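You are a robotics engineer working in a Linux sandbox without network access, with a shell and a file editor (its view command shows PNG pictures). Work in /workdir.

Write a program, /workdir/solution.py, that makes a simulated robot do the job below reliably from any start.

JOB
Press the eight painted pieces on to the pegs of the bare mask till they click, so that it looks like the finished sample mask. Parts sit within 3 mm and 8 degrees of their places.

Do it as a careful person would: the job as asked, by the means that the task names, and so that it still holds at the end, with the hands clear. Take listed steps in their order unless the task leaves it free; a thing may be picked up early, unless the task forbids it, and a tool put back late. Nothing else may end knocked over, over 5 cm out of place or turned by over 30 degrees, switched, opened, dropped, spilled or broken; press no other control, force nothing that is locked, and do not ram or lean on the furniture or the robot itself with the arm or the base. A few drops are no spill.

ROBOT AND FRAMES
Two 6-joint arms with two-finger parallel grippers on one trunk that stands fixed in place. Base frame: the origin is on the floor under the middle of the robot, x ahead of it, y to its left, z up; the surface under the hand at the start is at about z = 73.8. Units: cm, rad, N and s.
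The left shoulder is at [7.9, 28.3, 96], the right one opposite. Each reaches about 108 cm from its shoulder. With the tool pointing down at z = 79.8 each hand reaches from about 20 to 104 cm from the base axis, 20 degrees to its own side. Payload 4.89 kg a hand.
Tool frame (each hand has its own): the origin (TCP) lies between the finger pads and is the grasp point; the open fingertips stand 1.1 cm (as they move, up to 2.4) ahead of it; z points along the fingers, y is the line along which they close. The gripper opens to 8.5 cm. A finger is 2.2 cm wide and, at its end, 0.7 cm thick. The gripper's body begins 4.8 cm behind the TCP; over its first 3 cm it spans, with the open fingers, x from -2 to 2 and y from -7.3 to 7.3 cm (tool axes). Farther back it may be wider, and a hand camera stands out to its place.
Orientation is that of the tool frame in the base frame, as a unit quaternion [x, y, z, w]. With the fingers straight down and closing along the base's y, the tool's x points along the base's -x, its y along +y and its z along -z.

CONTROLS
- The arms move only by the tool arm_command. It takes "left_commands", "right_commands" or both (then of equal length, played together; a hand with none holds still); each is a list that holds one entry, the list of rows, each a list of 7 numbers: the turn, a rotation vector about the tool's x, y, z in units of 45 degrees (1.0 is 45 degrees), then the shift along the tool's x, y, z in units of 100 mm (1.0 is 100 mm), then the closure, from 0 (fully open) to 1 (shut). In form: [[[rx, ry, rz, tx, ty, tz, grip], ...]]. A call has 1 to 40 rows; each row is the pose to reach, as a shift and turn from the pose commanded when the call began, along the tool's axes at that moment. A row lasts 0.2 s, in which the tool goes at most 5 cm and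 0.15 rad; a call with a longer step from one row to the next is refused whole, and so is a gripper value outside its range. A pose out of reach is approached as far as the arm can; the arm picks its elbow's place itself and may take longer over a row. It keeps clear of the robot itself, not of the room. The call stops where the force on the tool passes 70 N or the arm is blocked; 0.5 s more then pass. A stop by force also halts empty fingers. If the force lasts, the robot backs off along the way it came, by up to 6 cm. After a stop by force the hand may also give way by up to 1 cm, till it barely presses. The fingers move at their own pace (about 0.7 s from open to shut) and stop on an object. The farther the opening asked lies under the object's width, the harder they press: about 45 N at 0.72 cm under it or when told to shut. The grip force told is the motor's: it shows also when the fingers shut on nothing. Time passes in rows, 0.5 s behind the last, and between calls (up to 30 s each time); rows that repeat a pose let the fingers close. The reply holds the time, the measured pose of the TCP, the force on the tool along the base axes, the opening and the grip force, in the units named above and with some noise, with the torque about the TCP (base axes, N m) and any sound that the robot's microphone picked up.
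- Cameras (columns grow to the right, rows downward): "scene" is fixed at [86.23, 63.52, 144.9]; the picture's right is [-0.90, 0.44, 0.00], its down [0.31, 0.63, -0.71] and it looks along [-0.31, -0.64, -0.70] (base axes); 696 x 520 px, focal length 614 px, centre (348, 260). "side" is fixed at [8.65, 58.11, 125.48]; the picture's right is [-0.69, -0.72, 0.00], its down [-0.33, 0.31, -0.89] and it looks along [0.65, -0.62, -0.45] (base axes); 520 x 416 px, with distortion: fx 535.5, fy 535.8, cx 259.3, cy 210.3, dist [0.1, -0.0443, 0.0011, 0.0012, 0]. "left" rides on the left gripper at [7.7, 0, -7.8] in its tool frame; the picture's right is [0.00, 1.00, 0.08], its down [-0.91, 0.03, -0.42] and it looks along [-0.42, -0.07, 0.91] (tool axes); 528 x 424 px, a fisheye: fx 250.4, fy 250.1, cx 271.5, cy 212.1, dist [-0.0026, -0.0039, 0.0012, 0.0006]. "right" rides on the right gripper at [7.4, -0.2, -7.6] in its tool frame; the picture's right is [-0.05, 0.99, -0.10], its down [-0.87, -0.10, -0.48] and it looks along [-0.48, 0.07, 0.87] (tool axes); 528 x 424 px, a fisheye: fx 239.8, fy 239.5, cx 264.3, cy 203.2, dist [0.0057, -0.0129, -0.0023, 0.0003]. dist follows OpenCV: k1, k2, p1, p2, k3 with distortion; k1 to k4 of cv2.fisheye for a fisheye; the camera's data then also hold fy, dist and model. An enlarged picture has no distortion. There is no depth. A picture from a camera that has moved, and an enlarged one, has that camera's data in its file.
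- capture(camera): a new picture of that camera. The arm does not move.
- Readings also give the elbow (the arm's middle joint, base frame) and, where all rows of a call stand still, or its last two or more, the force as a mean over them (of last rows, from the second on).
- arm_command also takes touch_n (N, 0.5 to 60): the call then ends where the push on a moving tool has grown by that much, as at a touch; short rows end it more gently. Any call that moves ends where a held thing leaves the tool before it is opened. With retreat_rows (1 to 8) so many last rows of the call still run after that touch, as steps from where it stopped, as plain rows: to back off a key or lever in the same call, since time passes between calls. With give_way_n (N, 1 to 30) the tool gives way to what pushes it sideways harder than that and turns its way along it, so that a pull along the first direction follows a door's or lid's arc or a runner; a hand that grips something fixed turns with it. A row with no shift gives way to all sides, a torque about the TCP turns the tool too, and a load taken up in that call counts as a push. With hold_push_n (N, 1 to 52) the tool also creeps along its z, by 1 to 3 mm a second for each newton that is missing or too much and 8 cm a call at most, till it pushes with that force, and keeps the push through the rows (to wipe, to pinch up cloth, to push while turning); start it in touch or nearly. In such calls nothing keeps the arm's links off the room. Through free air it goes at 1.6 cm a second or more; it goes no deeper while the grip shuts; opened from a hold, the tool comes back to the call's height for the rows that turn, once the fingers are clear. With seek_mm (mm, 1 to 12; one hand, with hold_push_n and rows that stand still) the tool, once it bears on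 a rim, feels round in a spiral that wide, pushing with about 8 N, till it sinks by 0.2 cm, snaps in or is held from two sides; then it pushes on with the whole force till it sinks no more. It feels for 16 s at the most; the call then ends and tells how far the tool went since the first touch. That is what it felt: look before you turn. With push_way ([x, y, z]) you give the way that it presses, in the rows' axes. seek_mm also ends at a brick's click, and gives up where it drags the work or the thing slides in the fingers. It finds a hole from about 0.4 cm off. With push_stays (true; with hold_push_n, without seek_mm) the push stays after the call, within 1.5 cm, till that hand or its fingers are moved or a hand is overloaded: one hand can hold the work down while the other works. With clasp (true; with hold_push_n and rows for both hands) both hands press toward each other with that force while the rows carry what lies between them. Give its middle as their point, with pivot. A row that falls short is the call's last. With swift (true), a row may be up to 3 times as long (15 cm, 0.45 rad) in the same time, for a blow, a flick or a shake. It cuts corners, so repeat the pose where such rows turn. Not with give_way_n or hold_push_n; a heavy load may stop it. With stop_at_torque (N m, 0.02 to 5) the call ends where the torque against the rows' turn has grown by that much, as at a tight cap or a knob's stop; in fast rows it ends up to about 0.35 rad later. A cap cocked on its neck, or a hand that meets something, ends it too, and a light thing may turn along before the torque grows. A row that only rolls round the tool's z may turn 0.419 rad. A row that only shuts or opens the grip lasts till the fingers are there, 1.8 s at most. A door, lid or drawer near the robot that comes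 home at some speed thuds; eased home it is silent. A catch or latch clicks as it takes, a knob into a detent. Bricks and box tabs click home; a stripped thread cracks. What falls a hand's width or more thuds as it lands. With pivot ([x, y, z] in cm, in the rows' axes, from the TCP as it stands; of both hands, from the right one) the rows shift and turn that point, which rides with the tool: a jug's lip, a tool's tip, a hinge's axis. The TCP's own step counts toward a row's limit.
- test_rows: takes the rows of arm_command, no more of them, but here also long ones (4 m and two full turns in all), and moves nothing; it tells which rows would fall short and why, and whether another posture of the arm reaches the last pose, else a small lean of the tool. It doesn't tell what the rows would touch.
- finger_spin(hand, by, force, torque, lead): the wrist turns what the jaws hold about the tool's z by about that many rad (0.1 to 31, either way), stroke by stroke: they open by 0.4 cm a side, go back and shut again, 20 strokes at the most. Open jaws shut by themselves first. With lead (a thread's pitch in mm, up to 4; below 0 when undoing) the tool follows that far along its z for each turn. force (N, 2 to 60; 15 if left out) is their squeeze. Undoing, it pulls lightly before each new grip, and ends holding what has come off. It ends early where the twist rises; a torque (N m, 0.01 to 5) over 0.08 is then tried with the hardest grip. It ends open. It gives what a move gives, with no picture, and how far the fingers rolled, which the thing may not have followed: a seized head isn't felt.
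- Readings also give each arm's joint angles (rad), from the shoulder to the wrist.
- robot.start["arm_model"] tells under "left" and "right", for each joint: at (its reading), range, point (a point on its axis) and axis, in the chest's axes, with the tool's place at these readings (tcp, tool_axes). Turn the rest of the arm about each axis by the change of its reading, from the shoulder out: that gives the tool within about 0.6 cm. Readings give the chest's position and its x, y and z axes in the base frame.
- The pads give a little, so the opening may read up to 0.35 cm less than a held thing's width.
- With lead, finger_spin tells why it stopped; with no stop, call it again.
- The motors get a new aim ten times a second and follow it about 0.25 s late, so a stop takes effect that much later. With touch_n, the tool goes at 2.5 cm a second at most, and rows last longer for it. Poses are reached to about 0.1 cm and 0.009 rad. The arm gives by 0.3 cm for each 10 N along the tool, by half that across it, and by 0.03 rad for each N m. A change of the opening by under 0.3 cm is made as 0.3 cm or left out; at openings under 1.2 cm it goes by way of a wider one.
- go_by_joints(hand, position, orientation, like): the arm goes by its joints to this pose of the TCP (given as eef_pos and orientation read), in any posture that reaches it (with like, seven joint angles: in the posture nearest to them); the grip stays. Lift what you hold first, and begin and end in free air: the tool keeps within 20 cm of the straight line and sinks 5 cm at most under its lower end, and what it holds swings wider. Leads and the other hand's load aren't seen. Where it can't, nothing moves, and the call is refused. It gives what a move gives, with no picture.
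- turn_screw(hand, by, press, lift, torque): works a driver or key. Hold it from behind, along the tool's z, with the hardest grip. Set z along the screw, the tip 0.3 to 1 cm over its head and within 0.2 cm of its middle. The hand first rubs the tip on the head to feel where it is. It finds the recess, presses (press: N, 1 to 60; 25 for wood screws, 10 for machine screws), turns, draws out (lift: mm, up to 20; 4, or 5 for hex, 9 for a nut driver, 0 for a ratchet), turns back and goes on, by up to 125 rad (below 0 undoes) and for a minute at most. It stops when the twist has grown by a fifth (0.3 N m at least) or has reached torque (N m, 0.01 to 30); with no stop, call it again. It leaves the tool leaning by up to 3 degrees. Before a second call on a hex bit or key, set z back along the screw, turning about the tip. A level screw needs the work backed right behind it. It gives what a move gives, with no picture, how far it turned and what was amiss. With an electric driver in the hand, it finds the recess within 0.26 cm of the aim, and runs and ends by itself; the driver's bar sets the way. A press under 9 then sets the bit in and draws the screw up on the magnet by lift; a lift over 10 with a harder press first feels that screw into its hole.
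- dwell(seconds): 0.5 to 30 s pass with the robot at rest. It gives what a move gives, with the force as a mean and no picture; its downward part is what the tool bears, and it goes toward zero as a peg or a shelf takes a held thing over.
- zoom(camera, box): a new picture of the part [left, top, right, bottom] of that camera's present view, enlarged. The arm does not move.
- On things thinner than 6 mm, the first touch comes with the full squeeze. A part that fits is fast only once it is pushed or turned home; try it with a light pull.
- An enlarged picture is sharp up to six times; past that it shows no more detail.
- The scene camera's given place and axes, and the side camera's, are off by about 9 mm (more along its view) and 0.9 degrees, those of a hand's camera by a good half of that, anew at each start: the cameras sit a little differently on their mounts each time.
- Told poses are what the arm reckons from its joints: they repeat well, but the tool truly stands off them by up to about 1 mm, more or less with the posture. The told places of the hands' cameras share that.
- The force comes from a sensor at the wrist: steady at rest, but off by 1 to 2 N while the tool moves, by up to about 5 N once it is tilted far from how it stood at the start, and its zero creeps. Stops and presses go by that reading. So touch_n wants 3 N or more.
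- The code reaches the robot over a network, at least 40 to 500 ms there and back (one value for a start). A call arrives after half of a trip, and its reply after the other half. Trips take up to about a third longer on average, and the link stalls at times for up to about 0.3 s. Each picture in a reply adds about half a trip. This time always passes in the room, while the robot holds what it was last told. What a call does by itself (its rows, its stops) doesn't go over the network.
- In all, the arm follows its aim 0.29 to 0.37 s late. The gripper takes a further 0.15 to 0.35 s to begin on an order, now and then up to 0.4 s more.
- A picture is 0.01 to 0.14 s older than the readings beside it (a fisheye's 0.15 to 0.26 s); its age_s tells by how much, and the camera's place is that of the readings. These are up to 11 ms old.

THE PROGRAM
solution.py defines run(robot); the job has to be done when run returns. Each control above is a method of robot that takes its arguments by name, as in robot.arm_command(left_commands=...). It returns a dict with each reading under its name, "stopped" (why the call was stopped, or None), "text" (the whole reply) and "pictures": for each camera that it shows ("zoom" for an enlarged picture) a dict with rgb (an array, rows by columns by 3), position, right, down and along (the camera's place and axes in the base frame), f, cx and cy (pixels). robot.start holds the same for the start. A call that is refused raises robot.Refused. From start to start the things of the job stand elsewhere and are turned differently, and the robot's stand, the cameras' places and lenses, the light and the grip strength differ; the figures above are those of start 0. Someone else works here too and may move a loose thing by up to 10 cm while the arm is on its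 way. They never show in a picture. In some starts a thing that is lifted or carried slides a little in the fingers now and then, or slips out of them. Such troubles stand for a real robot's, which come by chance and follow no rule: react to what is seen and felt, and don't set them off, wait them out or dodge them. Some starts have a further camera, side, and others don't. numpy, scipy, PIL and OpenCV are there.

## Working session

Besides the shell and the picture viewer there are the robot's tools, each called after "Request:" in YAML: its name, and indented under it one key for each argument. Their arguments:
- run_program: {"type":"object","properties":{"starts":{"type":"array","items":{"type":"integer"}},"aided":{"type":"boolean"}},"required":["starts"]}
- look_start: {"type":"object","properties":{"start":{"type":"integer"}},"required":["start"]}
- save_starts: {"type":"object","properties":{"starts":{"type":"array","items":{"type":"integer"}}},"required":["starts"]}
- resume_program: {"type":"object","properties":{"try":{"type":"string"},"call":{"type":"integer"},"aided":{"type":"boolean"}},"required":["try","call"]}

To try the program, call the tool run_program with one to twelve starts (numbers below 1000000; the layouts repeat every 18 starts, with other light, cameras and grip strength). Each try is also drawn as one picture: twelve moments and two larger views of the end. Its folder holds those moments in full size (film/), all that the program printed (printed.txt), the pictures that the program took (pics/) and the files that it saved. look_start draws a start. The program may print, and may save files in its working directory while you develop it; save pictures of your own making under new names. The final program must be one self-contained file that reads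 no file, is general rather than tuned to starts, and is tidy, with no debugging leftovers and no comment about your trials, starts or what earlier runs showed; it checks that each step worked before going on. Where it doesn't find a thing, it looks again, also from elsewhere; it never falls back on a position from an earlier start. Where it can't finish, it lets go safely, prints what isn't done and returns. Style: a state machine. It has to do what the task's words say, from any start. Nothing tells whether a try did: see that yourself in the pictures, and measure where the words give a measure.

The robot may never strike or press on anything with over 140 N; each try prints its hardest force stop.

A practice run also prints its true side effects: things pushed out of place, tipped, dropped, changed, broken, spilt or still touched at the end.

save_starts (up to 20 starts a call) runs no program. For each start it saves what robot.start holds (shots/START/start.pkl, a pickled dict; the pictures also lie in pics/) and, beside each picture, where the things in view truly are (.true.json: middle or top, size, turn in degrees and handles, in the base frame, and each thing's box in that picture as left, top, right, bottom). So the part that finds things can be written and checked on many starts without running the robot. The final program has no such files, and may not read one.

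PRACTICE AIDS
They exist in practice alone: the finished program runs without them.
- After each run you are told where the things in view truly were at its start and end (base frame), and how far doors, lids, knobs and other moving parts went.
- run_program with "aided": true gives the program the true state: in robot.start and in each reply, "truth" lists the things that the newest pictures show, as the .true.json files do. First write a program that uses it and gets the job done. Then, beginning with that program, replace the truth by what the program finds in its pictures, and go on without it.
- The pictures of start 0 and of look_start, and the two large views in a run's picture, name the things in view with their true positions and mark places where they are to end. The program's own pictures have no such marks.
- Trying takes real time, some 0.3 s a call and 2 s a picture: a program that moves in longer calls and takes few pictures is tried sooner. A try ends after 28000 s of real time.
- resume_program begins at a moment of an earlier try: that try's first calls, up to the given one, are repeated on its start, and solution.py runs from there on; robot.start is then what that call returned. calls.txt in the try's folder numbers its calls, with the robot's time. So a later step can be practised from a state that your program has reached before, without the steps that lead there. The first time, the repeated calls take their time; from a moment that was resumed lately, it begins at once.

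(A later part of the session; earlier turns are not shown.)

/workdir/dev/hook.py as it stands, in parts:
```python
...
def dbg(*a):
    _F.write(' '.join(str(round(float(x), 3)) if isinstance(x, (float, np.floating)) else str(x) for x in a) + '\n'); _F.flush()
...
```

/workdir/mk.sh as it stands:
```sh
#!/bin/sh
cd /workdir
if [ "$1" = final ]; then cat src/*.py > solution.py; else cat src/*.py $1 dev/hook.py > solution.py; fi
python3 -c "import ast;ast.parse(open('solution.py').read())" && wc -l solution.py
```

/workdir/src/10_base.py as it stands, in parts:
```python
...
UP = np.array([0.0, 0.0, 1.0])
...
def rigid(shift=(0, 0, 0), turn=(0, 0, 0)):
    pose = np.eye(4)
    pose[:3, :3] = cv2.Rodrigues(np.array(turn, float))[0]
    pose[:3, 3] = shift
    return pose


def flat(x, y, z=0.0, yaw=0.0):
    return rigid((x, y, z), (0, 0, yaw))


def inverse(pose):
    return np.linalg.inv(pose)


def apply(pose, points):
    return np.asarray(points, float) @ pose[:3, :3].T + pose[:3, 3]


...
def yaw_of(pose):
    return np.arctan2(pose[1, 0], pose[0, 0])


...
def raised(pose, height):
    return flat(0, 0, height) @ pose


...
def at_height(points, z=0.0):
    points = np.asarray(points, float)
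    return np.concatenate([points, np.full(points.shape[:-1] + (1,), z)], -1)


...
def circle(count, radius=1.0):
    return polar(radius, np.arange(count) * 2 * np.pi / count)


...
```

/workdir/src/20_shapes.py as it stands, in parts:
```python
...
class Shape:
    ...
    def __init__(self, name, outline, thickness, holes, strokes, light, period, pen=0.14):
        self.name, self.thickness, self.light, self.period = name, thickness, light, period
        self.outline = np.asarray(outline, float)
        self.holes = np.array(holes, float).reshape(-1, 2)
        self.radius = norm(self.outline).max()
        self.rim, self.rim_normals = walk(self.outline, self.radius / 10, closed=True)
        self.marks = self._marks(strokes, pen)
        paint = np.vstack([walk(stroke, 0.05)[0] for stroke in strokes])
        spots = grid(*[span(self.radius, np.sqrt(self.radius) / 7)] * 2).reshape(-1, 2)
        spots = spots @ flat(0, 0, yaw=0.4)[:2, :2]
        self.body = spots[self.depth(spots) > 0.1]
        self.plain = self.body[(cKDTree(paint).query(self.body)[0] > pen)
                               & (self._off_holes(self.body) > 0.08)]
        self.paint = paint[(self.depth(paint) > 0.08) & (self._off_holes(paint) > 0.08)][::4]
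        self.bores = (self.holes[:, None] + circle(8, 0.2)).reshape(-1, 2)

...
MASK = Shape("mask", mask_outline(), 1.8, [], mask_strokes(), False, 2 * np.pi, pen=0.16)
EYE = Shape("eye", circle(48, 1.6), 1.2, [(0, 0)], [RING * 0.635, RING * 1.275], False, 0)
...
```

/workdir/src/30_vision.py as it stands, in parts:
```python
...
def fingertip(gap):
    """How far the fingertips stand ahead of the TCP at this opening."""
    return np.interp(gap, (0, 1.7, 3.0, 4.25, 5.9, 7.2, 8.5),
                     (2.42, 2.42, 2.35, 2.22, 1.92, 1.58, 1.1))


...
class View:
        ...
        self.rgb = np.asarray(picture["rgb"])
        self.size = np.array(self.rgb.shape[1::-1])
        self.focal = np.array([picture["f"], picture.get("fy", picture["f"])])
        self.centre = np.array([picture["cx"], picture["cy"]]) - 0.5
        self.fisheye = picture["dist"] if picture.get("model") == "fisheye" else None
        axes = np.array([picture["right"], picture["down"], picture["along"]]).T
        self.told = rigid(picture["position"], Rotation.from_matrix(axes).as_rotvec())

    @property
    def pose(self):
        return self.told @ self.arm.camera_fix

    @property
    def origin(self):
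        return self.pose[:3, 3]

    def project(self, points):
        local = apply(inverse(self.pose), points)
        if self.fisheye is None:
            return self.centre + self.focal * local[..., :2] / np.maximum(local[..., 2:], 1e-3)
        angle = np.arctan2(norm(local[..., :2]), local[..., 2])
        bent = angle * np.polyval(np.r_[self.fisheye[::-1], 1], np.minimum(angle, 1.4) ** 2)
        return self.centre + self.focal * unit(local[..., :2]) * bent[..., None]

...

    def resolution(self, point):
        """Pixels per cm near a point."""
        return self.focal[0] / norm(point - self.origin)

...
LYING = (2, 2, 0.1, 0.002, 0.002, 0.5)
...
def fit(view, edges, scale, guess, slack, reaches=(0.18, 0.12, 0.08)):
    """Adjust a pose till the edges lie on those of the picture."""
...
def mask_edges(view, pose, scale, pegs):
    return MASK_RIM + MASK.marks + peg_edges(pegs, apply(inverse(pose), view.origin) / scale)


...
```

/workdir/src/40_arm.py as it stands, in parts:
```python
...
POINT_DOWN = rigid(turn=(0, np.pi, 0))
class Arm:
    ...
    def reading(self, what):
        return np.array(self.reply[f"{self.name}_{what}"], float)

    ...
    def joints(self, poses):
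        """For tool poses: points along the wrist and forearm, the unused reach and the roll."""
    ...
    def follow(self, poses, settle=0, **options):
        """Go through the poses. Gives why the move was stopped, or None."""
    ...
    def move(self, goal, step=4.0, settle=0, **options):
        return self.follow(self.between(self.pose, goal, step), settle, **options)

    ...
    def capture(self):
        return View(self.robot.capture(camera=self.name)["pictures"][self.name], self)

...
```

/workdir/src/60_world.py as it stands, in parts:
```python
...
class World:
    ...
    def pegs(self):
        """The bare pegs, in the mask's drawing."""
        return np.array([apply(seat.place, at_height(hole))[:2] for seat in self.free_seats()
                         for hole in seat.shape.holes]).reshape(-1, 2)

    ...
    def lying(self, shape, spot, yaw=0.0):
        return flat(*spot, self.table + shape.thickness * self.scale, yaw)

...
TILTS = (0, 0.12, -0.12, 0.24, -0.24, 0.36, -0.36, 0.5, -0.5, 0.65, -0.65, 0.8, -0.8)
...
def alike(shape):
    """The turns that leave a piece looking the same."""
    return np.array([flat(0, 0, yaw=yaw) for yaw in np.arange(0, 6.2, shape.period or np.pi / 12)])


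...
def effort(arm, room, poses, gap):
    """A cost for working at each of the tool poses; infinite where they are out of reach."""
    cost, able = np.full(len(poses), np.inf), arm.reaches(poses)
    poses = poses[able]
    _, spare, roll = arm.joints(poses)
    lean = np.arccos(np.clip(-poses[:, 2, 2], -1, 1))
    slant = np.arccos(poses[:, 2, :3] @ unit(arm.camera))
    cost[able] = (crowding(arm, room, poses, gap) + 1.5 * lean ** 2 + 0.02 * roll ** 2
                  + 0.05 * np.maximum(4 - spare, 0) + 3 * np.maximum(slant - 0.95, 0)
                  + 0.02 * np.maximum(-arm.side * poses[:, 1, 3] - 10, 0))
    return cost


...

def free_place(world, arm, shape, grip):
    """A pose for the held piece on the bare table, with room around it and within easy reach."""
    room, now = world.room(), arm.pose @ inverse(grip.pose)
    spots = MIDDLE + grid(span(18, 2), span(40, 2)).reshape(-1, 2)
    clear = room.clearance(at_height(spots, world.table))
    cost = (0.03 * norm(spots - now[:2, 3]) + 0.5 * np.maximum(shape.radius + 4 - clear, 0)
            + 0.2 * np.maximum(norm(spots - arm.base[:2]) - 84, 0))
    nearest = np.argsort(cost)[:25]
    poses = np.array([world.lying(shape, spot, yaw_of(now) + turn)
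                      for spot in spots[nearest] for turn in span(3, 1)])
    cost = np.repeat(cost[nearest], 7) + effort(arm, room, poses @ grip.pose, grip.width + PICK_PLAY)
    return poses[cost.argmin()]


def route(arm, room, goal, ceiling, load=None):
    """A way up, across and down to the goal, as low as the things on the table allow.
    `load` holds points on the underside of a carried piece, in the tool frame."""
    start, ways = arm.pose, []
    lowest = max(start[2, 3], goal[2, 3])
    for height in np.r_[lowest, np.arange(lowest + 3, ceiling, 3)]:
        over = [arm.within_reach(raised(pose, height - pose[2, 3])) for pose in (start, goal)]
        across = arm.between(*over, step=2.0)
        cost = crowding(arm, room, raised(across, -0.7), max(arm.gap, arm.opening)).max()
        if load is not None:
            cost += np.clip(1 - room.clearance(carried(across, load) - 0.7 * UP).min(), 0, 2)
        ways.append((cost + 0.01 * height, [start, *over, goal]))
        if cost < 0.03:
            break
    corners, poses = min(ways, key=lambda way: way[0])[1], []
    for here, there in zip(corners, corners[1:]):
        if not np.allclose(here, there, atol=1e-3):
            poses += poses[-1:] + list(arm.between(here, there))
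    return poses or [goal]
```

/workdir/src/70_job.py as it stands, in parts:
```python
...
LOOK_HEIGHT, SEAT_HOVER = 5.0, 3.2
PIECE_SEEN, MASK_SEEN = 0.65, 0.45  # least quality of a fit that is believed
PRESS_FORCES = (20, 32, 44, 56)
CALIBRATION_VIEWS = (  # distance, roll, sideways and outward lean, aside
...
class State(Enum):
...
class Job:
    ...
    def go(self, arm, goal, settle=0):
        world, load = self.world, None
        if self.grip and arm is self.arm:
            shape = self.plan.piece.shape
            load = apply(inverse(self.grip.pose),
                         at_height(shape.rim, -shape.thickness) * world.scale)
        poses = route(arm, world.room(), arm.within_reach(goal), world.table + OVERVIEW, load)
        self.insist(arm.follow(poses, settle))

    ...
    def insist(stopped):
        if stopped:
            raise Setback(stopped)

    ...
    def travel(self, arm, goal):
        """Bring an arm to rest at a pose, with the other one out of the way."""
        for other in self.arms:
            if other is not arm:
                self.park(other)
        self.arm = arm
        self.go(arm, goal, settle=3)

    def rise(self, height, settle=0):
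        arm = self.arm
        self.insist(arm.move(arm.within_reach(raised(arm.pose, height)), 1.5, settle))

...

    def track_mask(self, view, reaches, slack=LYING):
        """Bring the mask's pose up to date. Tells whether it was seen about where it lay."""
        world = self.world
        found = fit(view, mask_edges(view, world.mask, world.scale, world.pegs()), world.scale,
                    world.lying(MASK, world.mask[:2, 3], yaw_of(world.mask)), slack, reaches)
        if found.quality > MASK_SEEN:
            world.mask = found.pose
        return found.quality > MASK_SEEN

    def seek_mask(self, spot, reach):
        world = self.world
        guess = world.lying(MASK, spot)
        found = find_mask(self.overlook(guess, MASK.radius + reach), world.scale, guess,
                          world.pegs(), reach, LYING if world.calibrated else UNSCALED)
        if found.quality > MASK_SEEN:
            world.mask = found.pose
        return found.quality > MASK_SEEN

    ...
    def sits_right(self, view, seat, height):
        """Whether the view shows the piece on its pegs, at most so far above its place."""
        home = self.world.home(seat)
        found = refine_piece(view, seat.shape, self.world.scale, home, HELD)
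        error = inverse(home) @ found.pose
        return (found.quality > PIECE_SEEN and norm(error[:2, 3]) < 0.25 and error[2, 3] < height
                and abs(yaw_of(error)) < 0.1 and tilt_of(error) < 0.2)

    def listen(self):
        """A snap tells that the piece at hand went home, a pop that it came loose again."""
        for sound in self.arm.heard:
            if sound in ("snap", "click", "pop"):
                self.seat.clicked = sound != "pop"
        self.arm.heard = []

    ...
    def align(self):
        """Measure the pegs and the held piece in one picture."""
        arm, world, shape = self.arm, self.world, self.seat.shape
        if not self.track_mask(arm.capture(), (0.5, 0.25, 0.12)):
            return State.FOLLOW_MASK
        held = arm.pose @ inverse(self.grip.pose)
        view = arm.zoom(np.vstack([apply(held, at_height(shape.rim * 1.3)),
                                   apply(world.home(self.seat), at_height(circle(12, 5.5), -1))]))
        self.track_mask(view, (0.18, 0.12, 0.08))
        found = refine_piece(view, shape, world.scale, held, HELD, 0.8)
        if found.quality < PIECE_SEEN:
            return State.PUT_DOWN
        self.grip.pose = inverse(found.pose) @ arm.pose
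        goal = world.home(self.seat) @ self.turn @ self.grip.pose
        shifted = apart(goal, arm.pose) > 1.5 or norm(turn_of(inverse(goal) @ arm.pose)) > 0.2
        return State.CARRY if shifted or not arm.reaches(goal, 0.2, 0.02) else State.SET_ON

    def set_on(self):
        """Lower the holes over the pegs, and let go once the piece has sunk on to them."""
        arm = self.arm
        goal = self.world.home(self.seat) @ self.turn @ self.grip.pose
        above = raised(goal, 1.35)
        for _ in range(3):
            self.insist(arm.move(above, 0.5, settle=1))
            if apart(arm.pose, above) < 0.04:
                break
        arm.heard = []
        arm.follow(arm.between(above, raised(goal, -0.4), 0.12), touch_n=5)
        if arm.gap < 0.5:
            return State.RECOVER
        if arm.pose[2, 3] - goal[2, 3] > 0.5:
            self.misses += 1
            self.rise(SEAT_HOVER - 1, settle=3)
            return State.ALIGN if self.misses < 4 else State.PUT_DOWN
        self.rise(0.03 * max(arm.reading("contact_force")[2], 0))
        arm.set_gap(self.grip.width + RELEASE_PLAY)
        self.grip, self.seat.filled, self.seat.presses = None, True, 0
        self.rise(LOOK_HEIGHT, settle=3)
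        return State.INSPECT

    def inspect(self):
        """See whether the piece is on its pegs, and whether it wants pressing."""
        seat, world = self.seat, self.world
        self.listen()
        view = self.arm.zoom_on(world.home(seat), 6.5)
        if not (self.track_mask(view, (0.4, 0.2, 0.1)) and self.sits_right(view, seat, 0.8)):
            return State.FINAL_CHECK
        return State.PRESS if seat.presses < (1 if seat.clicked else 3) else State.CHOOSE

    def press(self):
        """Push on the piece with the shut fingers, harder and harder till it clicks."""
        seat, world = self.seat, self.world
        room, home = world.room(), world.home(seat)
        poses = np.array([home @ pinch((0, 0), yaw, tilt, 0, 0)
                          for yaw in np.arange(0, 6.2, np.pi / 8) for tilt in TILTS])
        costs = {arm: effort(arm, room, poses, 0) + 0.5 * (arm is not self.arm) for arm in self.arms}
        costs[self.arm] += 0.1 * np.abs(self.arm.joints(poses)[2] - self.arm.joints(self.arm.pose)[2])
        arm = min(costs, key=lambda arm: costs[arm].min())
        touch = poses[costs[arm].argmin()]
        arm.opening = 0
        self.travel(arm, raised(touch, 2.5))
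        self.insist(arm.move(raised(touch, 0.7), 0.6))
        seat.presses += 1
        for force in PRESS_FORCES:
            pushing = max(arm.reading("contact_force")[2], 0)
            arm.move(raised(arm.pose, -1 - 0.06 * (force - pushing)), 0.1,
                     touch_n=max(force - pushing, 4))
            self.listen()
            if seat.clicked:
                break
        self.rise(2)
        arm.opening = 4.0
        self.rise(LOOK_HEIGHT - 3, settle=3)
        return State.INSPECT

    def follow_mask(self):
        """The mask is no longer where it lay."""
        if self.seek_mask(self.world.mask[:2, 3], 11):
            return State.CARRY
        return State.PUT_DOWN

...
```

```bash
cd /workdir && python3 - <<'E'
def sub(f,*pairs):
    s=open(f).read()
    for a,b in pairs:
        assert s.count(a)==1,(f,a,s.count(a)); s=s.replace(a,b)
    open(f,'w').write(s)
def between(f,a,b,new):
    s=open(f).read(); i=s.index(a); j=s.index(b,i); open(f,'w').write(s[:i]+new+s[j:])
open('tools/ed.py','w').write('''def sub(f,*pairs):
    f='/workdir/src/'+f if '/' not in f else f
    s=open(f).read()
    for a,b in pairs:
        assert s.count(a)==1,(f,a,s.count(a)); s=s.replace(a,b)
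    open(f,'w').write(s)
def between(f,a,b,new):
    f='/workdir/src/'+f if '/' not in f else f
    s=open(f).read(); i=s.index(a); j=s.index(b,i) if b else len(s); open(f,'w').write(s[:i]+new+s[j:])
''')
between('src/70_job.py','    def press(self)','    def follow_mask','''    def press(self):
        """Push on the piece with the shut fingers, harder and harder till it clicks."""
        seat = self.seat
        arm, touch = plan_press(self.world, self.arms, self.arm, seat)
        arm.opening = 0
        self.travel(arm, raised(touch, 2.5))
        seat.presses += 1
        if arm.move(raised(touch, -0.6), 0.2, touch_n=3):
            yielded = np.zeros(3)
            for force in PRESS_FORCES:
                aside = SIDEWAYS_GIVE * at_height(arm.force[:2])  # keeps the push straight
                yielded += aside
                stopped = arm.follow([rigid(aside) @ arm.pose], settle=7, hold_push_n=force,
                                     push_way=(-arm.pose[2, :3]).tolist())
                self.listen()
                if seat.clicked or stopped:
                    break
            else:
                arm.move(raised(arm.pose, -0.55), 0.1, settle=3)
            arm.move(rigid(UPWARD_GIVE * arm.force[2] * UP - yielded) @ arm.pose, 0.5)
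        self.rise(1.5)
        arm.opening = 4.0
        self.rise(LOOK_HEIGHT - 2.5, settle=3)
        return State.INSPECT

''')
between('src/70_job.py','        above = raised(goal, 1.35)','        if arm.gap < 0.5:','''        for height in (2.2, 1.4):
            self.insist(arm.move(raised(goal, height), 0.4))
        arm.heard = []
        arm.follow([raised(goal, height) for height in np.arange(1.3, -0.5, -0.12)], touch_n=5)
''')
sub('src/70_job.py',('''        self.rise(0.03 * max(arm.reading("contact_force")[2], 0))
''',''),('PRESS_FORCES = (20, 32, 44, 56)','PRESS_FORCES = (12, 22, 31, 39, 46, 52, 52)\nSIDEWAYS_GIVE, UPWARD_GIVE = 0.025, 0.055  # of the arm, in cm for each newton'),
('''        if not self.track_mask(arm.capture(), (0.5, 0.25, 0.12)):
            return State.FOLLOW_MASK
''','''        if self.track_mask(arm.capture(), (0.5, 0.25, 0.12)) < MASK_GLIMPSED:
            return State.FOLLOW_MASK
'''),('circle(12, 5.5), -1','circle(12, 6.5), -1'),
('''        if not (self.track_mask(view, (0.4, 0.2, 0.1)) and self.sits_right(view, seat, 0.8)):''','''        self.track_mask(view, (0.4, 0.2, 0.1))
        if not self.sits_right(view, seat, 0.8):'''),
('PIECE_SEEN, MASK_SEEN = 0.65, 0.45  # least quality of a fit that is believed','PIECE_SEEN, MASK_SEEN, MASK_GLIMPSED = 0.65, 0.45, 0.35  # least quality of a fit to believe it'))
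between('src/70_job.py','    def track_mask','    def seek_mask','''    def track_mask(self, view, reaches):
        """Bring the mask's pose up to date if it lies about where it lay. Gives the fit's quality."""
        world = self.world
        covers = [(seat.shape, world.home(seat)) for seat in world.seats if seat.filled]
        if self.grip:
            covers.append((self.plan.piece.shape, view.tool @ inverse(self.grip.pose)))
        edges = mask_edges(view, world.mask, world.scale, world.pegs())
        for shape, pose in covers:
            edges = edges[~view.behind(apply(world.mask, edges.points * world.scale),
                                       apply(pose, shape.corners * world.scale))]
        found = fit(view, edges, world.scale,
                    world.lying(MASK, world.mask[:2, 3], yaw_of(world.mask)), LYING, reaches)
        if found.quality > MASK_GLIMPSED:
            world.mask = found.pose
        return found.quality

''')
sub('src/70_job.py',('''            shape = self.plan.piece.shape
            load = apply(inverse(self.grip.pose),
                         at_height(shape.rim, -shape.thickness) * world.scale)
''','''            load = apply(inverse(self.grip.pose), self.plan.piece.shape.corners * world.scale)
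'''))
sub('src/20_shapes.py',('''        self.marks = self._marks''','''        self.corners = np.vstack([at_height(self.rim), at_height(self.rim, -thickness)])
        self.marks = self._marks'''))
sub('src/30_vision.py',('''    def resolution(self''','''    def behind(self, points, corners):
        """Which points are covered by a solid with these corners."""
        hull = cv2.convexHull(self.project(corners).astype(np.float32))
        return np.array([cv2.pointPolygonTest(hull, tuple(pixel), True) > -2
                         for pixel in self.project(points).tolist()], bool)

    def resolution(self'''))
sub('src/40_arm.py',('''    @property
    def camera(self)''','''    @property
    def force(self):
        return self.reading("contact_force")

    @property
    def camera(self)'''))
sub('src/60_world.py',('1.5 * lean ** 2 + 0.02','lean * (0.6 + lean) + 0.02'),('''def free_place(''','''def plan_press(world, arms, at_hand, seat):
    """An arm and a tool pose, as upright as can be, with the shut fingertips on a seated piece."""
    room, home, choices = world.room(), world.home(seat), []
    for tilt in TILTS:
        edge = flat(-0.9 * np.sign(tilt), 0, fingertip(0)) @ POINT_DOWN
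        poses = home @ alike(EYE) @ rigid(turn=(0, tilt, 0)) @ edge
        for arm in arms:
            rolling = np.abs(arm.joints(poses)[2] - arm.joints(arm.pose)[2])
            costs = (effort(arm, room, raised(poses, 0.4), 0) + 5 * abs(tilt) + 0.1 * rolling
                     + 0.5 * (arm is not at_hand))
            choices.append((costs.min(), arm, poses[costs.argmin()]))
    return min(choices, key=lambda choice: choice[0])[1:]


def free_place('''),('`load` holds points on the underside of a carried piece','`load` holds the corners of a carried piece'))
E
cat > tools/rep.py <<'E'
import sys,glob,re,collections
def short(d,lo=0,hi=999,w=420,calls=False):
    L=[]
    for l in open(d+'/dbg.txt'):
        l=re.sub(r'\s+',' ',l).strip().replace('[ ','[').replace(' ]',']')
        if l.startswith('=='): L.append(re.sub(r' cpu \d+','',l[3:]))
        elif not l.startswith('#') or calls or 'STOP' in l: L[-1]+=' | '+l
        elif 'HEARD' in l: L[-1]+=' | '+l.split()[0]+' '+l[l.index('HEARD'):]
    for k,l in enumerate(L):
        if lo<=k<=hi: print(k,l[:w])
def summ(d):
    t=open(d+'/dbg.txt').read()
    ab=dict(SURVEY='S',FIND_MASK='m',CALIBRATE='K',FIND_PIECES='f',CHOOSE=' ',APPROACH='a',GRASP='g',CARRY='c',ALIGN='l',FOLLOW_MASK='M',SET_ON='s',INSPECT='i',PRESS='p',PUT_DOWN='D',RECOVER='R',FINAL_CHECK='F',FINISH='.')
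    seq=''.join(ab.get(a,'<'+a+'>') if a!='APPROACH' else b[:2].upper()+':' for a,b in re.findall(r'^== (\w+) (\w*)',t,re.M))
    cal=re.findall(r'scale (\S+) table (\S+) misfit (\S+)',t)
    snaps=[(re.search(r"hold_push_n': (\d+)",l) or [0,'-'])[1]+('' if 'HEARD snap ' in l else l[l.index('HEARD')+5:].strip()[:12]) for l in t.split('\n') if 'HEARD' in l]
    print(d[5:],seq.replace('gclsipi','+'),cal,'snap',' '.join(snaps),re.findall(r'^cpu (\d+)',t,re.M),'TRACEBACK' if 'Traceback' in t else '')
if __name__=='__main__':
    if sys.argv[1]=='s':
        for d in sorted(glob.glob('runs/*'),key=lambda d:int(d[5:].split('_')[0])):
            if int(d[5:].split('_')[0])>=int(sys.argv[2]): summ(d)
    else: short(glob.glob(f'runs/{int(sys.argv[2]):03d}_*')[0],*map(int,sys.argv[3:]),calls=sys.argv[1]=='c')
E
./mk.sh
```

```text
1533 solution.py
```

Request:
run_program:
  starts: [1,2,3,4,5,6,7,8]

```text
start 1: the program ran to its end; ended at 641 s after 317 calls; force stops 0; side effects: none; picture: runs/011_start1/film.png
truly, at the start (base frame, cm): bare mask middle [84.4, -2.2, 74.8], turned -117.0 degrees; mask nose middle [84.3, 17.4, 74.3], turned -45.0 degrees; mask eye middle [71.4, 23.2, 74.0], turned 163.0 degrees; mask eye middle [60.9, 20.0, 74.0], turned 88.0 degrees; mask brow middle [95.5, -30.5, 74.0], turned -17.0 degrees; mask mouth middle [74.8, 20.1, 74.0], turned 44.0 degrees; mask ear middle [53.8, -18.3, 74.0], turned 104.0 degrees; mask ear middle [74.1, -32.4, 74.0], turned 42.0 degrees; mask crest middle [77.0, -23.9, 74.0], turned -81.0 degrees; glue bottle middle [76.6, 41.5, 82.2], turned 77.0 degrees; green tag middle [67.6, -40.4, 75.3], turned -29.0 degrees; orange tag middle [63.5, -47.9, 75.3], turned -29.0 degrees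; brown paint bottle middle [65.5, -11.2, 78.4], turned 149.0 degrees; drying board middle [71.4, -47.4, 74.3], turned -119.0 degrees; washi tape middle [81.6, 56.9, 74.5], turned -139.0 degrees; thumb nut middle [57.5, -58.9, 74.1], turned -114.0 degrees
truly, at the end (base frame, cm): bare mask middle [84.2, -2.2, 74.8], turned -117.0 degrees; mask nose middle [83.3, -1.6, 75.9], turned -117.0 degrees; mask eye middle [87.6, 0.3, 75.7], turned -149.0 degrees; mask eye middle [84.3, -6.3, 75.7], turned 61.0 degrees; mask brow middle [89.1, -4.6, 75.7], turned -117.0 degrees; mask mouth middle [78.0, 1.1, 75.7], turned 63.0 degrees; mask ear middle [80.9, -9.8, 75.7], turned 63.0 degrees; mask ear middle [88.5, 5.0, 75.7], turned -117.0 degrees; mask crest middle [92.5, -6.4, 75.7], turned -117.0 degrees; orange tag middle [63.5, -47.9, 75.3], turned -29.0 degrees; thumb nut middle [57.5, -58.9, 74.1], turned -114.0 degrees; green tag middle [67.6, -40.4, 75.3], turned -29.0 degrees; ink cube middle [62.4, 64.3, 74.4], turned 106.0 degrees
All eight pieces are pressed home.

start 2: the program ran to its end; ended at 496 s after 252 calls; force stops 0; side effects: none; picture: runs/011_start2/film.png
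truly, at the start (base frame, cm): bare mask middle [56.3, 18.4, 75.2], turned -138.0 degrees; mask nose middle [79.6, 28.5, 74.7], turned 137.0 degrees; mask eye middle [85.5, -13.3, 74.4], turned 57.0 degrees; mask eye middle [63.4, -0.2, 74.4], turned -15.0 degrees; mask brow middle [47.8, 51.6, 74.4], turned 155.0 degrees; mask mouth middle [63.4, 47.0, 74.4], turned -139.0 degrees; mask ear middle [69.9, -10.3, 74.4], turned 146.0 degrees; mask ear middle [80.7, 5.8, 74.4], turned -164.0 degrees; mask crest middle [71.9, 35.6, 74.4], turned -64.0 degrees; green tag middle [79.5, -24.2, 75.6], turned 8.0 degrees
truly, at the end (base frame, cm): bare mask middle [56.1, 18.2, 75.2], turned -138.0 degrees; mask nose middle [55.3, 19.1, 76.5], turned -138.0 degrees; mask eye middle [54.5, 13.8, 76.2], turned -126.0 degrees; mask eye middle [60.7, 19.4, 76.2], turned -8.0 degrees; mask brow middle [60.2, 13.6, 76.2], turned -138.0 degrees; mask mouth middle [50.8, 24.2, 76.2], turned -138.0 degrees; mask ear middle [63.6, 24.0, 76.2], turned 42.0 degrees; mask ear middle [49.5, 11.5, 76.2], turned -138.0 degrees; mask crest middle [63.2, 10.3, 76.2], turned -138.0 degrees
truly, parts that move: kit box right back ear turns from 90 (shut) to 0 (open) degrees: 0 at the start, 0 to 0 on the way, 0 at the end; kit box right side turns from 90 (shut) to 0 (open) degrees: 0 at the start, 0 to 0 on the way, 0 at the end; kit box right lid wing turns from 90 (shut) to 0 (open) degrees: 0 at the start, 0 to 0 on the way, 0 at the end
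All eight pieces are pressed home.

start 3: the program ran to its end; ended at 1112 s after 616 calls; force stops 0; side effects: none; picture: runs/011_start3/film.png
truly, at the start (base frame, cm): bare mask middle [72.9, 17.4, 75.7], turned -86.0 degrees; mask nose middle [91.7, 17.1, 75.2], turned -173.0 degrees; mask eye middle [68.0, -9.6, 74.8], turned 40.0 degrees; mask eye middle [76.9, 42.4, 74.8], turned 133.0 degrees; mask brow middle [86.1, 47.2, 74.8], turned 117.0 degrees; mask mouth middle [83.4, -4.9, 74.8], turned 115.0 degrees; mask ear middle [65.6, 44.0, 74.8], turned -41.0 degrees; mask ear middle [78.1, 3.7, 74.8], turned 72.0 degrees; mask crest middle [102.7, 0.6, 74.8], turned -111.0 degrees; ink cube middle [44.6, 78.0, 75.2], turned -64.0 degrees; washi tape middle [56.0, 82.2, 75.1], turned -36.0 degrees; green tag middle [79.2, -29.6, 76.0], turned 58.0 degrees; red tag middle [86.3, -18.3, 76.0], turned 58.0 degrees
truly, at the end (base frame, cm): bare mask middle [72.8, 17.4, 75.7], turned -86.0 degrees; mask nose middle [71.6, 17.3, 76.9], turned -86.0 degrees; mask eye middle [75.3, 13.5, 76.6], turned 45.0 degrees; mask eye middle [74.7, 21.6, 76.6], turned 92.0 degrees; mask brow middle [78.8, 17.8, 76.6], turned -86.0 degrees; mask mouth middle [65.0, 16.8, 76.6], turned 93.0 degrees; mask ear middle [72.7, 26.6, 76.6], turned -86.0 degrees; mask ear middle [74.1, 8.2, 76.6], turned 94.0 degrees; mask crest middle [83.1, 18.1, 76.6], turned -86.0 degrees
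carry was cut short: stopped in row 6 (left hand): the held thing left the tool; the commanded pose is now the measured one
All eight pieces are pressed home.

start 4: the program ran to its end; ended at 622 s after 305 calls; force stops 0; side effects: none; picture: runs/011_start4/film.png
truly, at the start (base frame, cm): bare mask middle [61.1, 11.3, 74.8], turned 107.0 degrees; mask nose middle [81.0, 16.8, 74.3], turned 123.0 degrees; mask eye middle [80.7, 8.9, 74.0], turned -98.0 degrees; mask eye middle [93.0, 6.9, 74.0], turned 128.0 degrees; mask brow middle [60.3, 47.4, 74.0], turned 58.0 degrees; mask mouth middle [76.2, 38.6, 74.0], turned 12.0 degrees; mask ear middle [82.9, 26.9, 74.0], turned -4.0 degrees; mask ear middle [51.5, 31.1, 74.0], turned 83.0 degrees; mask crest middle [76.1, -7.2, 74.0], turned 35.0 degrees; brown paint bottle middle [68.3, -22.5, 78.3], turned 175.0 degrees; green tag middle [81.3, -20.1, 75.2], turned -21.0 degrees; orange tag middle [78.4, -27.9, 75.2], turned -21.0 degrees; green paint bottle middle [57.5, 61.7, 78.3], turned -128.0 degrees; drying board middle [86.0, -26.3, 74.2], turned -111.0 degrees; glue bottle middle [91.2, 56.4, 82.1], turned 109.0 degrees; red tag middle [93.6, -24.7, 75.2], turned -21.0 degrees
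truly, at the end (base frame, cm): bare mask middle [60.8, 11.4, 74.8], turned 107.0 degrees; mask nose middle [62.0, 11.7, 76.1], turned 107.0 degrees; mask eye middle [60.0, 6.9, 75.8], turned -111.0 degrees; mask eye middle [57.6, 14.6, 75.8], turned 100.0 degrees; mask brow middle [55.2, 9.6, 75.8], turned 107.0 degrees; mask mouth middle [68.2, 13.6, 75.8], turned -73.0 degrees; mask ear middle [63.0, 2.5, 75.8], turned -73.0 degrees; mask ear middle [57.6, 19.9, 75.8], turned 108.0 degrees; mask crest middle [51.1, 8.4, 75.8], turned 107.0 degrees; green paint bottle middle [57.5, 61.7, 78.3], turned -128.0 degrees
All eight pieces are pressed home.

start 5: the program ran to its end; ended at 969 s after 412 calls; force stops 0; side effects: none; picture: runs/011_start5/film.png
truly, at the start (base frame, cm): bare mask middle [76.8, -1.1, 74.9], turned -85.0 degrees; mask nose middle [69.6, -23.3, 74.4], turned -144.0 degrees; mask eye middle [85.7, -23.5, 74.1], turned -60.0 degrees; mask eye middle [57.8, 24.2, 74.1], turned 78.0 degrees; mask brow middle [98.6, 22.5, 74.1], turned -25.0 degrees; mask mouth middle [92.2, 14.1, 74.1], turned 178.0 degrees; mask ear middle [76.0, 31.0, 74.1], turned -140.0 degrees; mask ear middle [80.9, -30.5, 74.1], turned 178.0 degrees; mask crest middle [58.4, -29.7, 74.1], turned 4.0 degrees; brown paint bottle middle [71.7, 21.1, 78.5], turned -5.0 degrees; green tag middle [67.1, -38.6, 75.5], turned -18.0 degrees; orange tag middle [64.4, -46.9, 75.5], turned -18.0 degrees; drying board middle [72.4, -44.9, 74.5], turned -108.0 degrees; red tag middle [80.3, -42.9, 75.5], turned -18.0 degrees
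truly, at the end (base frame, cm): 
carry was cut short: stopped in row 5 (left hand): the held thing left the tool; the commanded pose is now the measured one
All eight pieces are pressed home.

start 6: the program ran to its end; ended at 607 s after 278 calls; force stops 0; side effects: none; picture: runs/011_start6/film.png
truly, at the start (base frame, cm): bare mask middle [78.9, 5.4, 75.0], turned -83.0 degrees; mask nose middle [93.2, 26.9, 74.5], turned 85.0 degrees; mask eye middle [76.8, -29.2, 74.2], turned 57.0 degrees; mask eye middle [81.2, -13.1, 74.2], turned 91.0 degrees; mask brow middle [73.0, 39.7, 74.2], turned -59.0 degrees; mask mouth middle [53.7, -13.9, 74.2], turned 125.0 degrees; mask ear middle [80.3, 25.3, 74.2], turned -152.0 degrees; mask ear middle [69.1, 28.3, 74.2], turned 145.0 degrees; mask crest middle [54.6, 5.7, 74.2], turned -170.0 degrees; brown paint bottle middle [61.9, -22.8, 78.6], turned -178.0 degrees; green tag middle [72.0, -40.2, 75.4], turned 22.0 degrees; red tag middle [84.1, -35.3, 75.4], turned 22.0 degrees; drying board middle [79.6, -41.5, 74.5], turned -68.0 degrees; orange tag middle [75.1, -47.8, 75.4], turned 22.0 degrees; blue tag middle [87.1, -42.8, 75.4], turned -158.0 degrees; thumb nut middle [64.9, -52.5, 74.3], turned -131.0 degrees
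truly, at the end (base frame, cm): bare mask middle [78.8, 5.4, 75.0], turned -83.0 degrees; mask nose middle [77.7, 5.3, 76.1], turned -83.0 degrees; mask eye middle [80.1, 9.2, 75.8], turned 155.0 degrees; mask eye middle [81.1, 2.1, 75.8], turned 69.0 degrees; mask brow middle [84.0, 6.1, 75.8], turned -83.0 degrees; mask mouth middle [71.9, 4.5, 75.8], turned -83.0 degrees; mask ear middle [78.2, 13.5, 75.8], turned -83.0 degrees; mask ear middle [80.3, -2.6, 75.8], turned 97.0 degrees; mask crest middle [87.8, 6.6, 75.8], turned -83.0 degrees; thumb nut middle [64.9, -52.5, 74.3], turned -131.0 degrees; brown paint bottle middle [61.9, -22.8, 78.6], turned -178.0 degrees
All eight pieces are pressed home.

start 7: the program ran to its end; ended at 606 s after 265 calls; force stops 0; side effects: none; picture: runs/011_start7/film.png
truly, at the start (base frame, cm): bare mask middle [78.8, 5.2, 76.3], turned -73.0 degrees; mask nose middle [72.0, -27.9, 75.8], turned -96.0 degrees; mask eye middle [91.4, -10.8, 75.5], turned 103.0 degrees; mask eye middle [81.4, 37.2, 75.5], turned -89.0 degrees; mask brow middle [78.3, -21.1, 75.5], turned 19.0 degrees; mask mouth middle [62.8, 28.4, 75.5], turned -12.0 degrees; mask ear middle [55.4, 4.2, 75.5], turned 138.0 degrees; mask ear middle [81.3, 20.1, 75.5], turned 126.0 degrees; mask crest middle [74.1, 30.3, 75.5], turned 47.0 degrees; green tag middle [80.9, -36.9, 76.8], turned 50.0 degrees; red tag middle [89.8, -26.3, 76.8], turned 50.0 degrees; drying board middle [88.7, -34.4, 75.8], turned -40.0 degrees; orange tag middle [87.6, -42.5, 76.8], turned 50.0 degrees; blue tag middle [96.4, -31.9, 76.8], turned -130.0 degrees; brown paint bottle middle [100.7, -15.4, 79.8], turned 48.0 degrees
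truly, at the end (base frame, cm): bare mask middle [78.5, 5.2, 76.3], turned -73.0 degrees; mask nose middle [77.4, 4.9, 77.5], turned -73.0 degrees; mask eye middle [81.6, 2.1, 77.2], turned 90.0 degrees; mask eye middle [79.2, 9.5, 77.2], turned -86.0 degrees; mask brow middle [83.9, 6.9, 77.2], turned -73.0 degrees; mask mouth middle [71.4, 3.0, 77.2], turned -73.0 degrees; mask ear middle [81.6, -3.0, 77.2], turned 108.0 degrees; mask ear middle [76.4, 13.7, 77.2], turned 107.0 degrees; mask crest middle [87.8, 8.1, 77.2], turned -73.0 degrees; washi tape middle [51.1, 65.8, 76.0], turned -80.0 degrees; ink cube middle [35.3, 66.9, 75.9], turned -124.0 degrees
All eight pieces are pressed home.

start 8: the program ran to its end; ended at 532 s after 270 calls; force stops 0; side effects: none; picture: runs/011_start8/film.png
truly, at the start (base frame, cm): bare mask middle [65.9, 1.0, 74.5], turned 102.0 degrees; mask nose middle [90.2, -6.9, 74.0], turned -57.0 degrees; mask eye middle [88.5, -16.5, 73.7], turned 169.0 degrees; mask eye middle [105.7, 14.4, 73.7], turned 90.0 degrees; mask brow middle [82.3, -7.8, 73.7], turned -100.0 degrees; mask mouth middle [76.5, 20.4, 73.7], turned 119.0 degrees; mask ear middle [88.6, 9.6, 73.7], turned -45.0 degrees; mask ear middle [72.0, -22.1, 73.7], turned -128.0 degrees; mask crest middle [56.1, -23.3, 73.7], turned 35.0 degrees; glue bottle middle [84.0, -37.6, 81.8], turned -67.0 degrees; red tag middle [71.6, -49.8, 74.9], turned 1.0 degrees; green tag middle [57.9, -50.1, 74.9], turned 1.0 degrees; drying board middle [64.9, -54.2, 74.0], turned -89.0 degrees; blue tag middle [71.9, -58.4, 74.9], turned -179.0 degrees; orange tag middle [58.1, -58.7, 74.9], turned 1.0 degrees; brown paint bottle middle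 [83.0, 38.5, 78.0], turned -151.0 degrees
truly, at the end (base frame, cm): bare mask middle [65.8, 1.2, 74.5], turned 102.0 degrees; mask nose middle [67.0, 1.4, 75.8], turned 102.0 degrees; mask eye middle [62.9, 4.8, 75.5], turned -179.0 degrees; mask eye middle [64.6, -3.3, 75.5], turned -47.0 degrees; mask brow middle [59.9, -0.1, 75.5], turned 102.0 degrees; mask mouth middle [73.5, 2.8, 75.5], turned 102.0 degrees; mask ear middle [63.3, 10.2, 75.5], turned -78.0 degrees; mask ear middle [67.2, -8.0, 75.5], turned -78.0 degrees; mask crest middle [55.6, -1.0, 75.5], turned 102.0 degrees; green tag middle [57.9, -50.1, 74.9], turned 1.0 degrees; orange tag middle [58.1, -58.7, 74.9], turned 1.0 degrees; drying board middle [64.9, -54.2, 74.0], turned -89.0 degrees; ink cube middle [62.2, 61.2, 74.0], turned -161.0 degrees
All eight pieces are pressed home.
```

```bash
cd /workdir; python3 tools/rep.py s 11
```

```text
011_start3 SmKf EY:gRSmf EY:+ EY:+ BR:gcRSmf BR:+ MO:+ NO:+ EA:+ EA:+ Smf Smf CR:gD Smf CR:+ F. [('1.055', '74.09', '0.084')] snap 22 31 - 39 12 22 22 39 ['77'] 
011_start8 SmKf EY:+ BR:gclslslsipi CR:gclslsipi MO:+ NO:+ EA:+ EA:+ EY:+ F. [('1.065', '72.911', '0.066')] snap 31 12 31 - 12 12 12 31 ['18'] 
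011_start6 SmKf EY:+ EY:+ BR:+ CR:+ MO:+ EA:+ EA:gclslsipi NO:gD NO:+ F. [('0.933', '73.564', '0.075')] snap 31 31 46 31 - 39 39 12 ['20'] 
011_start7 SmKf EY:+ EY:gclslsipi BR:gclslsipi CR:+ MO:+ NO:+ EA:+ EA:+ F. [('0.997', '74.892', '0.102')] snap 22 31 22 12 12 12 12 22 ['16'] 
011_start1 SmKf EY:+ EY:+ BR:+ CR:+ MO:+ NO:Smf NO:+ EA:+ EA:gD EA:+ F. [('0.953', '73.368', '0.051')] snap 31 31 22 22 12 - 31 31 ['24'] 
011_start5 SmKf EY:+ EY:+ BR:gRSmf NO:+ EA:+ EA:gcRSmf CR:gclslsipi EA:+ MO:gD MO:+ Smf BR:+ F. [('0.954', '73.56', '0.063')] snap 22 22 - 22 -thud STOP st 31 22 12 22 ['39'] 
011_start4 SmKf EY:gclslsipi EY:+ BR:+ CR:Smf CR:gclslsipi MO:+ NO:+ EA:+ EA:+ F. [('1.041', '73.308', '0.05')] snap 22 31 31 39 52 - 12 22 ['22'] 
011_start2 SmKf EY:+ EY:+ BR:+ CR:+ MO:+ NO:+ EA:+ EA:+ F. [('1.079', '73.694', '0.065')] snap 22 22 - - 22 - 22 31 ['17'] 
```

```bash
cd /workdir && sed -i "s|glob.glob(f'runs/{int(sys.argv\[2\]):03d}_\*')\[0\]|'runs/%03d_start%s'%(int(sys.argv[2].split('_')[0]),sys.argv[2].split('_')[1])|" tools/rep.py && python3 tools/rep.py c 11_3 4 7 900; python3 tools/rep.py n 11_3 8 99 330 | grep -E "FIND_P|CHOOSE|RECOVER|CARRY.*STOP|PUT_DOWN|FIND_M"; echo; python3 tools/rep.py c 11_5 22 25 900
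```

```text
4 CHOOSE | plan eye [68. -9.6] cost 0.024 left w 3.372 lean 0.0 spare 11.941 roll -0.004 direct
5 APPROACH eye | #79 arm_c left t=146.7 [67.98, -9.6, 81.64] F [0.3, 0.4, 0.4] gap 5.04 0.1 | #80 zoom left [215, 164, 311, 252] pic46 | refine eye q 0.946 d [-0.03 -0.07 0.06] [-0. -0. -0.]
6 GRASP eye | #81 arm_c left t=150.5 [67.99, -9.66, 76.6] F [-0.1, -1.1, 0.2] gap 5.04 0.1 {'touch_n': 8} | #82 arm_c left t=152.4 [67.99, -9.66, 76.6] F [-0.3, -1.2, 0.2] gap 0.0 11.0
7 RECOVER eye | #83 dwell left t=153.5 [67.99, -9.66, 76.61] F [-0.3, -1.2, 0.1] gap 0.0 10.8 {'seconds': 0.5} | #84 arm_c left t=154.9 [67.99, -9.66, 76.62] F [-0.3, -1.1, 0.5] gap 1.0 0.0 | #85 arm_c left t=156.4 [68.0, -9.7, 81.62] F [-0.5, -0.6, -0.1] gap 1.0 0.0
9 FIND_MASK eye | findmask q 0.789 [72.93 17.34 76.01] [-0.2 0. -85.7]
10 FIND_PIECES eye | find brow q 0.885 [86.17 47.22 75.16] [0. -0. 117.1] | find ear q 0.879 [65.6 43.97 75.27] [-0. 0. 48.4] | find eye q 0.837 [77.03 42.3 75.3] [0. 0. 0.] | find nose q 0.91 [91.74 17.01 75.87] [0. 0. -83.2] | find ear q 0.905 [78.07 3.57 75.24] [0. -0. 162.2] | find crest q 0.55 [101.95 0.76 75.35] [-0. -0. -110
11 CHOOSE eye | plan eye [77. 42.3] cost 0.029 left w 3.372 lean 0.0 spare 21.733 roll -0.068 direct
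20 CHOOSE eye | plan eye [68.2 -16.7] cost 0.119 right w 3.372 lean 0.0 spare 25.688 roll -0.077 direct
29 CHOOSE eye | plan brow [86.2 47.2] cost 0.15 left w 1.727 lean 0.0 spare 12.778 roll 1.328 direct
32 CARRY brow | #192 arm_c left t=362.9 [84.96, 43.66, 81.81] F [0.7, 0.3, -0.4] gap 0.0 16.7 STOP stopped in row 6 (left hand): the held thing left the tool; the commanded pose is now the measured one
33 RECOVER brow
35 FIND_MASK brow | findmask q 0.793 [72.95 17.33 76.05] [-0.1 0.1 -85.5]
36 FIND_PIECES brow | find brow q 0.9 [85.84 46.2 75.09] [0. -0. 121.5] | find ear q 0.871 [65.62 44.01 75.26] [-0. 0. 48.4] | find nose q 0.931 [91.77 16.97 75.89] [0. 0. -83.3] | find ear q 0.931 [78.06 3.54 75.22] [0. -0. 162.2] | find crest q 0.605 [101.95 0.76 75.34] [0. 0. -110.6] | find mouth q 0.766 [83.45 -5. 75.27] [0. -0
37 CHOOSE brow | plan brow [85.8 46.2] cost 0.146 left w 1.727 lean 0.001 spare 13.156 roll 1.24 direct
46 CHOOSE brow | plan mouth [83.4 -5.] cost 0.183 left w 2.735 lean 0.001 spare 1.937 roll 0.739 direct
55 CHOOSE mouth | plan nose [91.8 17.] cost 0.249 left w 6.966 lean 0.0 spare 3.247 roll -0.251 direct
64 CHOOSE nose | plan ear [65.6 44.] cost 0.136 left w 2.322 lean 0.0 spare 33.318 roll -0.585 direct
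73 CHOOSE ear | plan ear [78.1 3.5] cost 0.164 left w 2.322 lean 0.0 spare 10.955 roll -0.015 direct
82 CHOOSE ear
84 FIND_MASK ear | findmask q 0.81 [72.86 17.36 76.01] [-0.2 -0. -85.9]
85 FIND_PIECES ear | find crest q 0.541 [101.93 0.79 75.34] [-0. -0. -110.9] | find crest q 0.582 [101.96 0.74 75.33] [-0. -0. -110.8] | find crest q 0.577 [101.94 0.78 75.36] [-0. -0. -110.7] | find crest q 0.636 [102.09 0.73 75.24] [11.5 -16.6 -109.8]
86 CHOOSE ear
88 FIND_MASK ear | findmask q 0.818 [72.88 17.35 76.03] [-0.2 0. -86.]
89 FIND_PIECES ear | find crest q 0.582 [101.95 0.77 75.35] [-0. -0. -111.] | find crest q 0.627 [101.94 0.77 75.35] [-0. -0. -110.8] | find crest q 0.864 [102.25 0.78 75.3] [-0. -0. -110.8] | find crest q 0.918 [102.41 0.86 75.04] [0.3 0.5 -110.7] | find crest q 0.795 [102.37 0.84 75.11] [0.1 0.5 -110.7]
90 CHOOSE ear | plan crest [102.4 0.9] cost 6.803 left w 4.644 lean 0.647 spare 1.211 roll 0.084 DETOUR
93 PUT_DOWN crest | refine crest q 0.023 d [-0.09 -0.27 -0.] [0. 0. -5.1] | refine crest q 0.077 d [-0.38 0.09 -0.01] [0. 0. 5.6] | refine crest q 0.259 d [-0.44 0.25 0.01] [0. -0. 15.6]
94 CHOOSE crest
96 FIND_MASK crest | findmask q 0.816 [72.89 17.34 76.03] [-0.1 -0.1 -86.]
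97 FIND_PIECES crest | find crest q 0.9 [78.03 -0.96 75.31] [-0. 0. -53.5]
98 CHOOSE crest | plan crest [78. -1.] cost 0.134 left w 4.644 lean 0.0 spare 8.875 roll -1.018 direct

22 CHOOSE eye | plan brow [98.8 22.4] cost 0.796 left w 1.619 lean 0.239 spare 3.422 roll -2.746 direct
23 APPROACH brow | #117 arm_c right t=281.8 [42.08, -46.08, 109.52] F [0.3, 0.3, -0.2] gap 4.0 0.0 | #118 arm_c left t=290.7 [98.58, 23.26, 80.9] F [1.2, 0.5, 1.3] gap 3.19 0.0 | #119 zoom left [191, 135, 370, 306] pic47 | refine brow q 0.915 d [-0.16 -0.15 0.14] [0. 0. -0.1]
24 GRASP brow | #120 arm_c left t=295.1 [98.48, 22.87, 76.4] F [1.0, 0.5, 1.5] gap 3.19 0.1 {'touch_n': 8} | #121 arm_c left t=296.9 [98.48, 22.88, 76.4] F [1.3, 0.6, 1.7] gap 0.0 70.6
25 RECOVER brow | #122 dwell left t=298.3 [98.48, 22.87, 76.41] F [1.1, 0.8, 1.8] gap 0.0 70.2 {'seconds': 0.5} | #123 arm_c left t=299.9 [98.48, 22.87, 76.41] F [1.3, 0.8, 1.8] gap 0.99 0.5 | #124 arm_c left t=301.9 [98.47, 22.86, 81.43] F [1.8, 0.0, 1.4] gap 0.99 0.1
```

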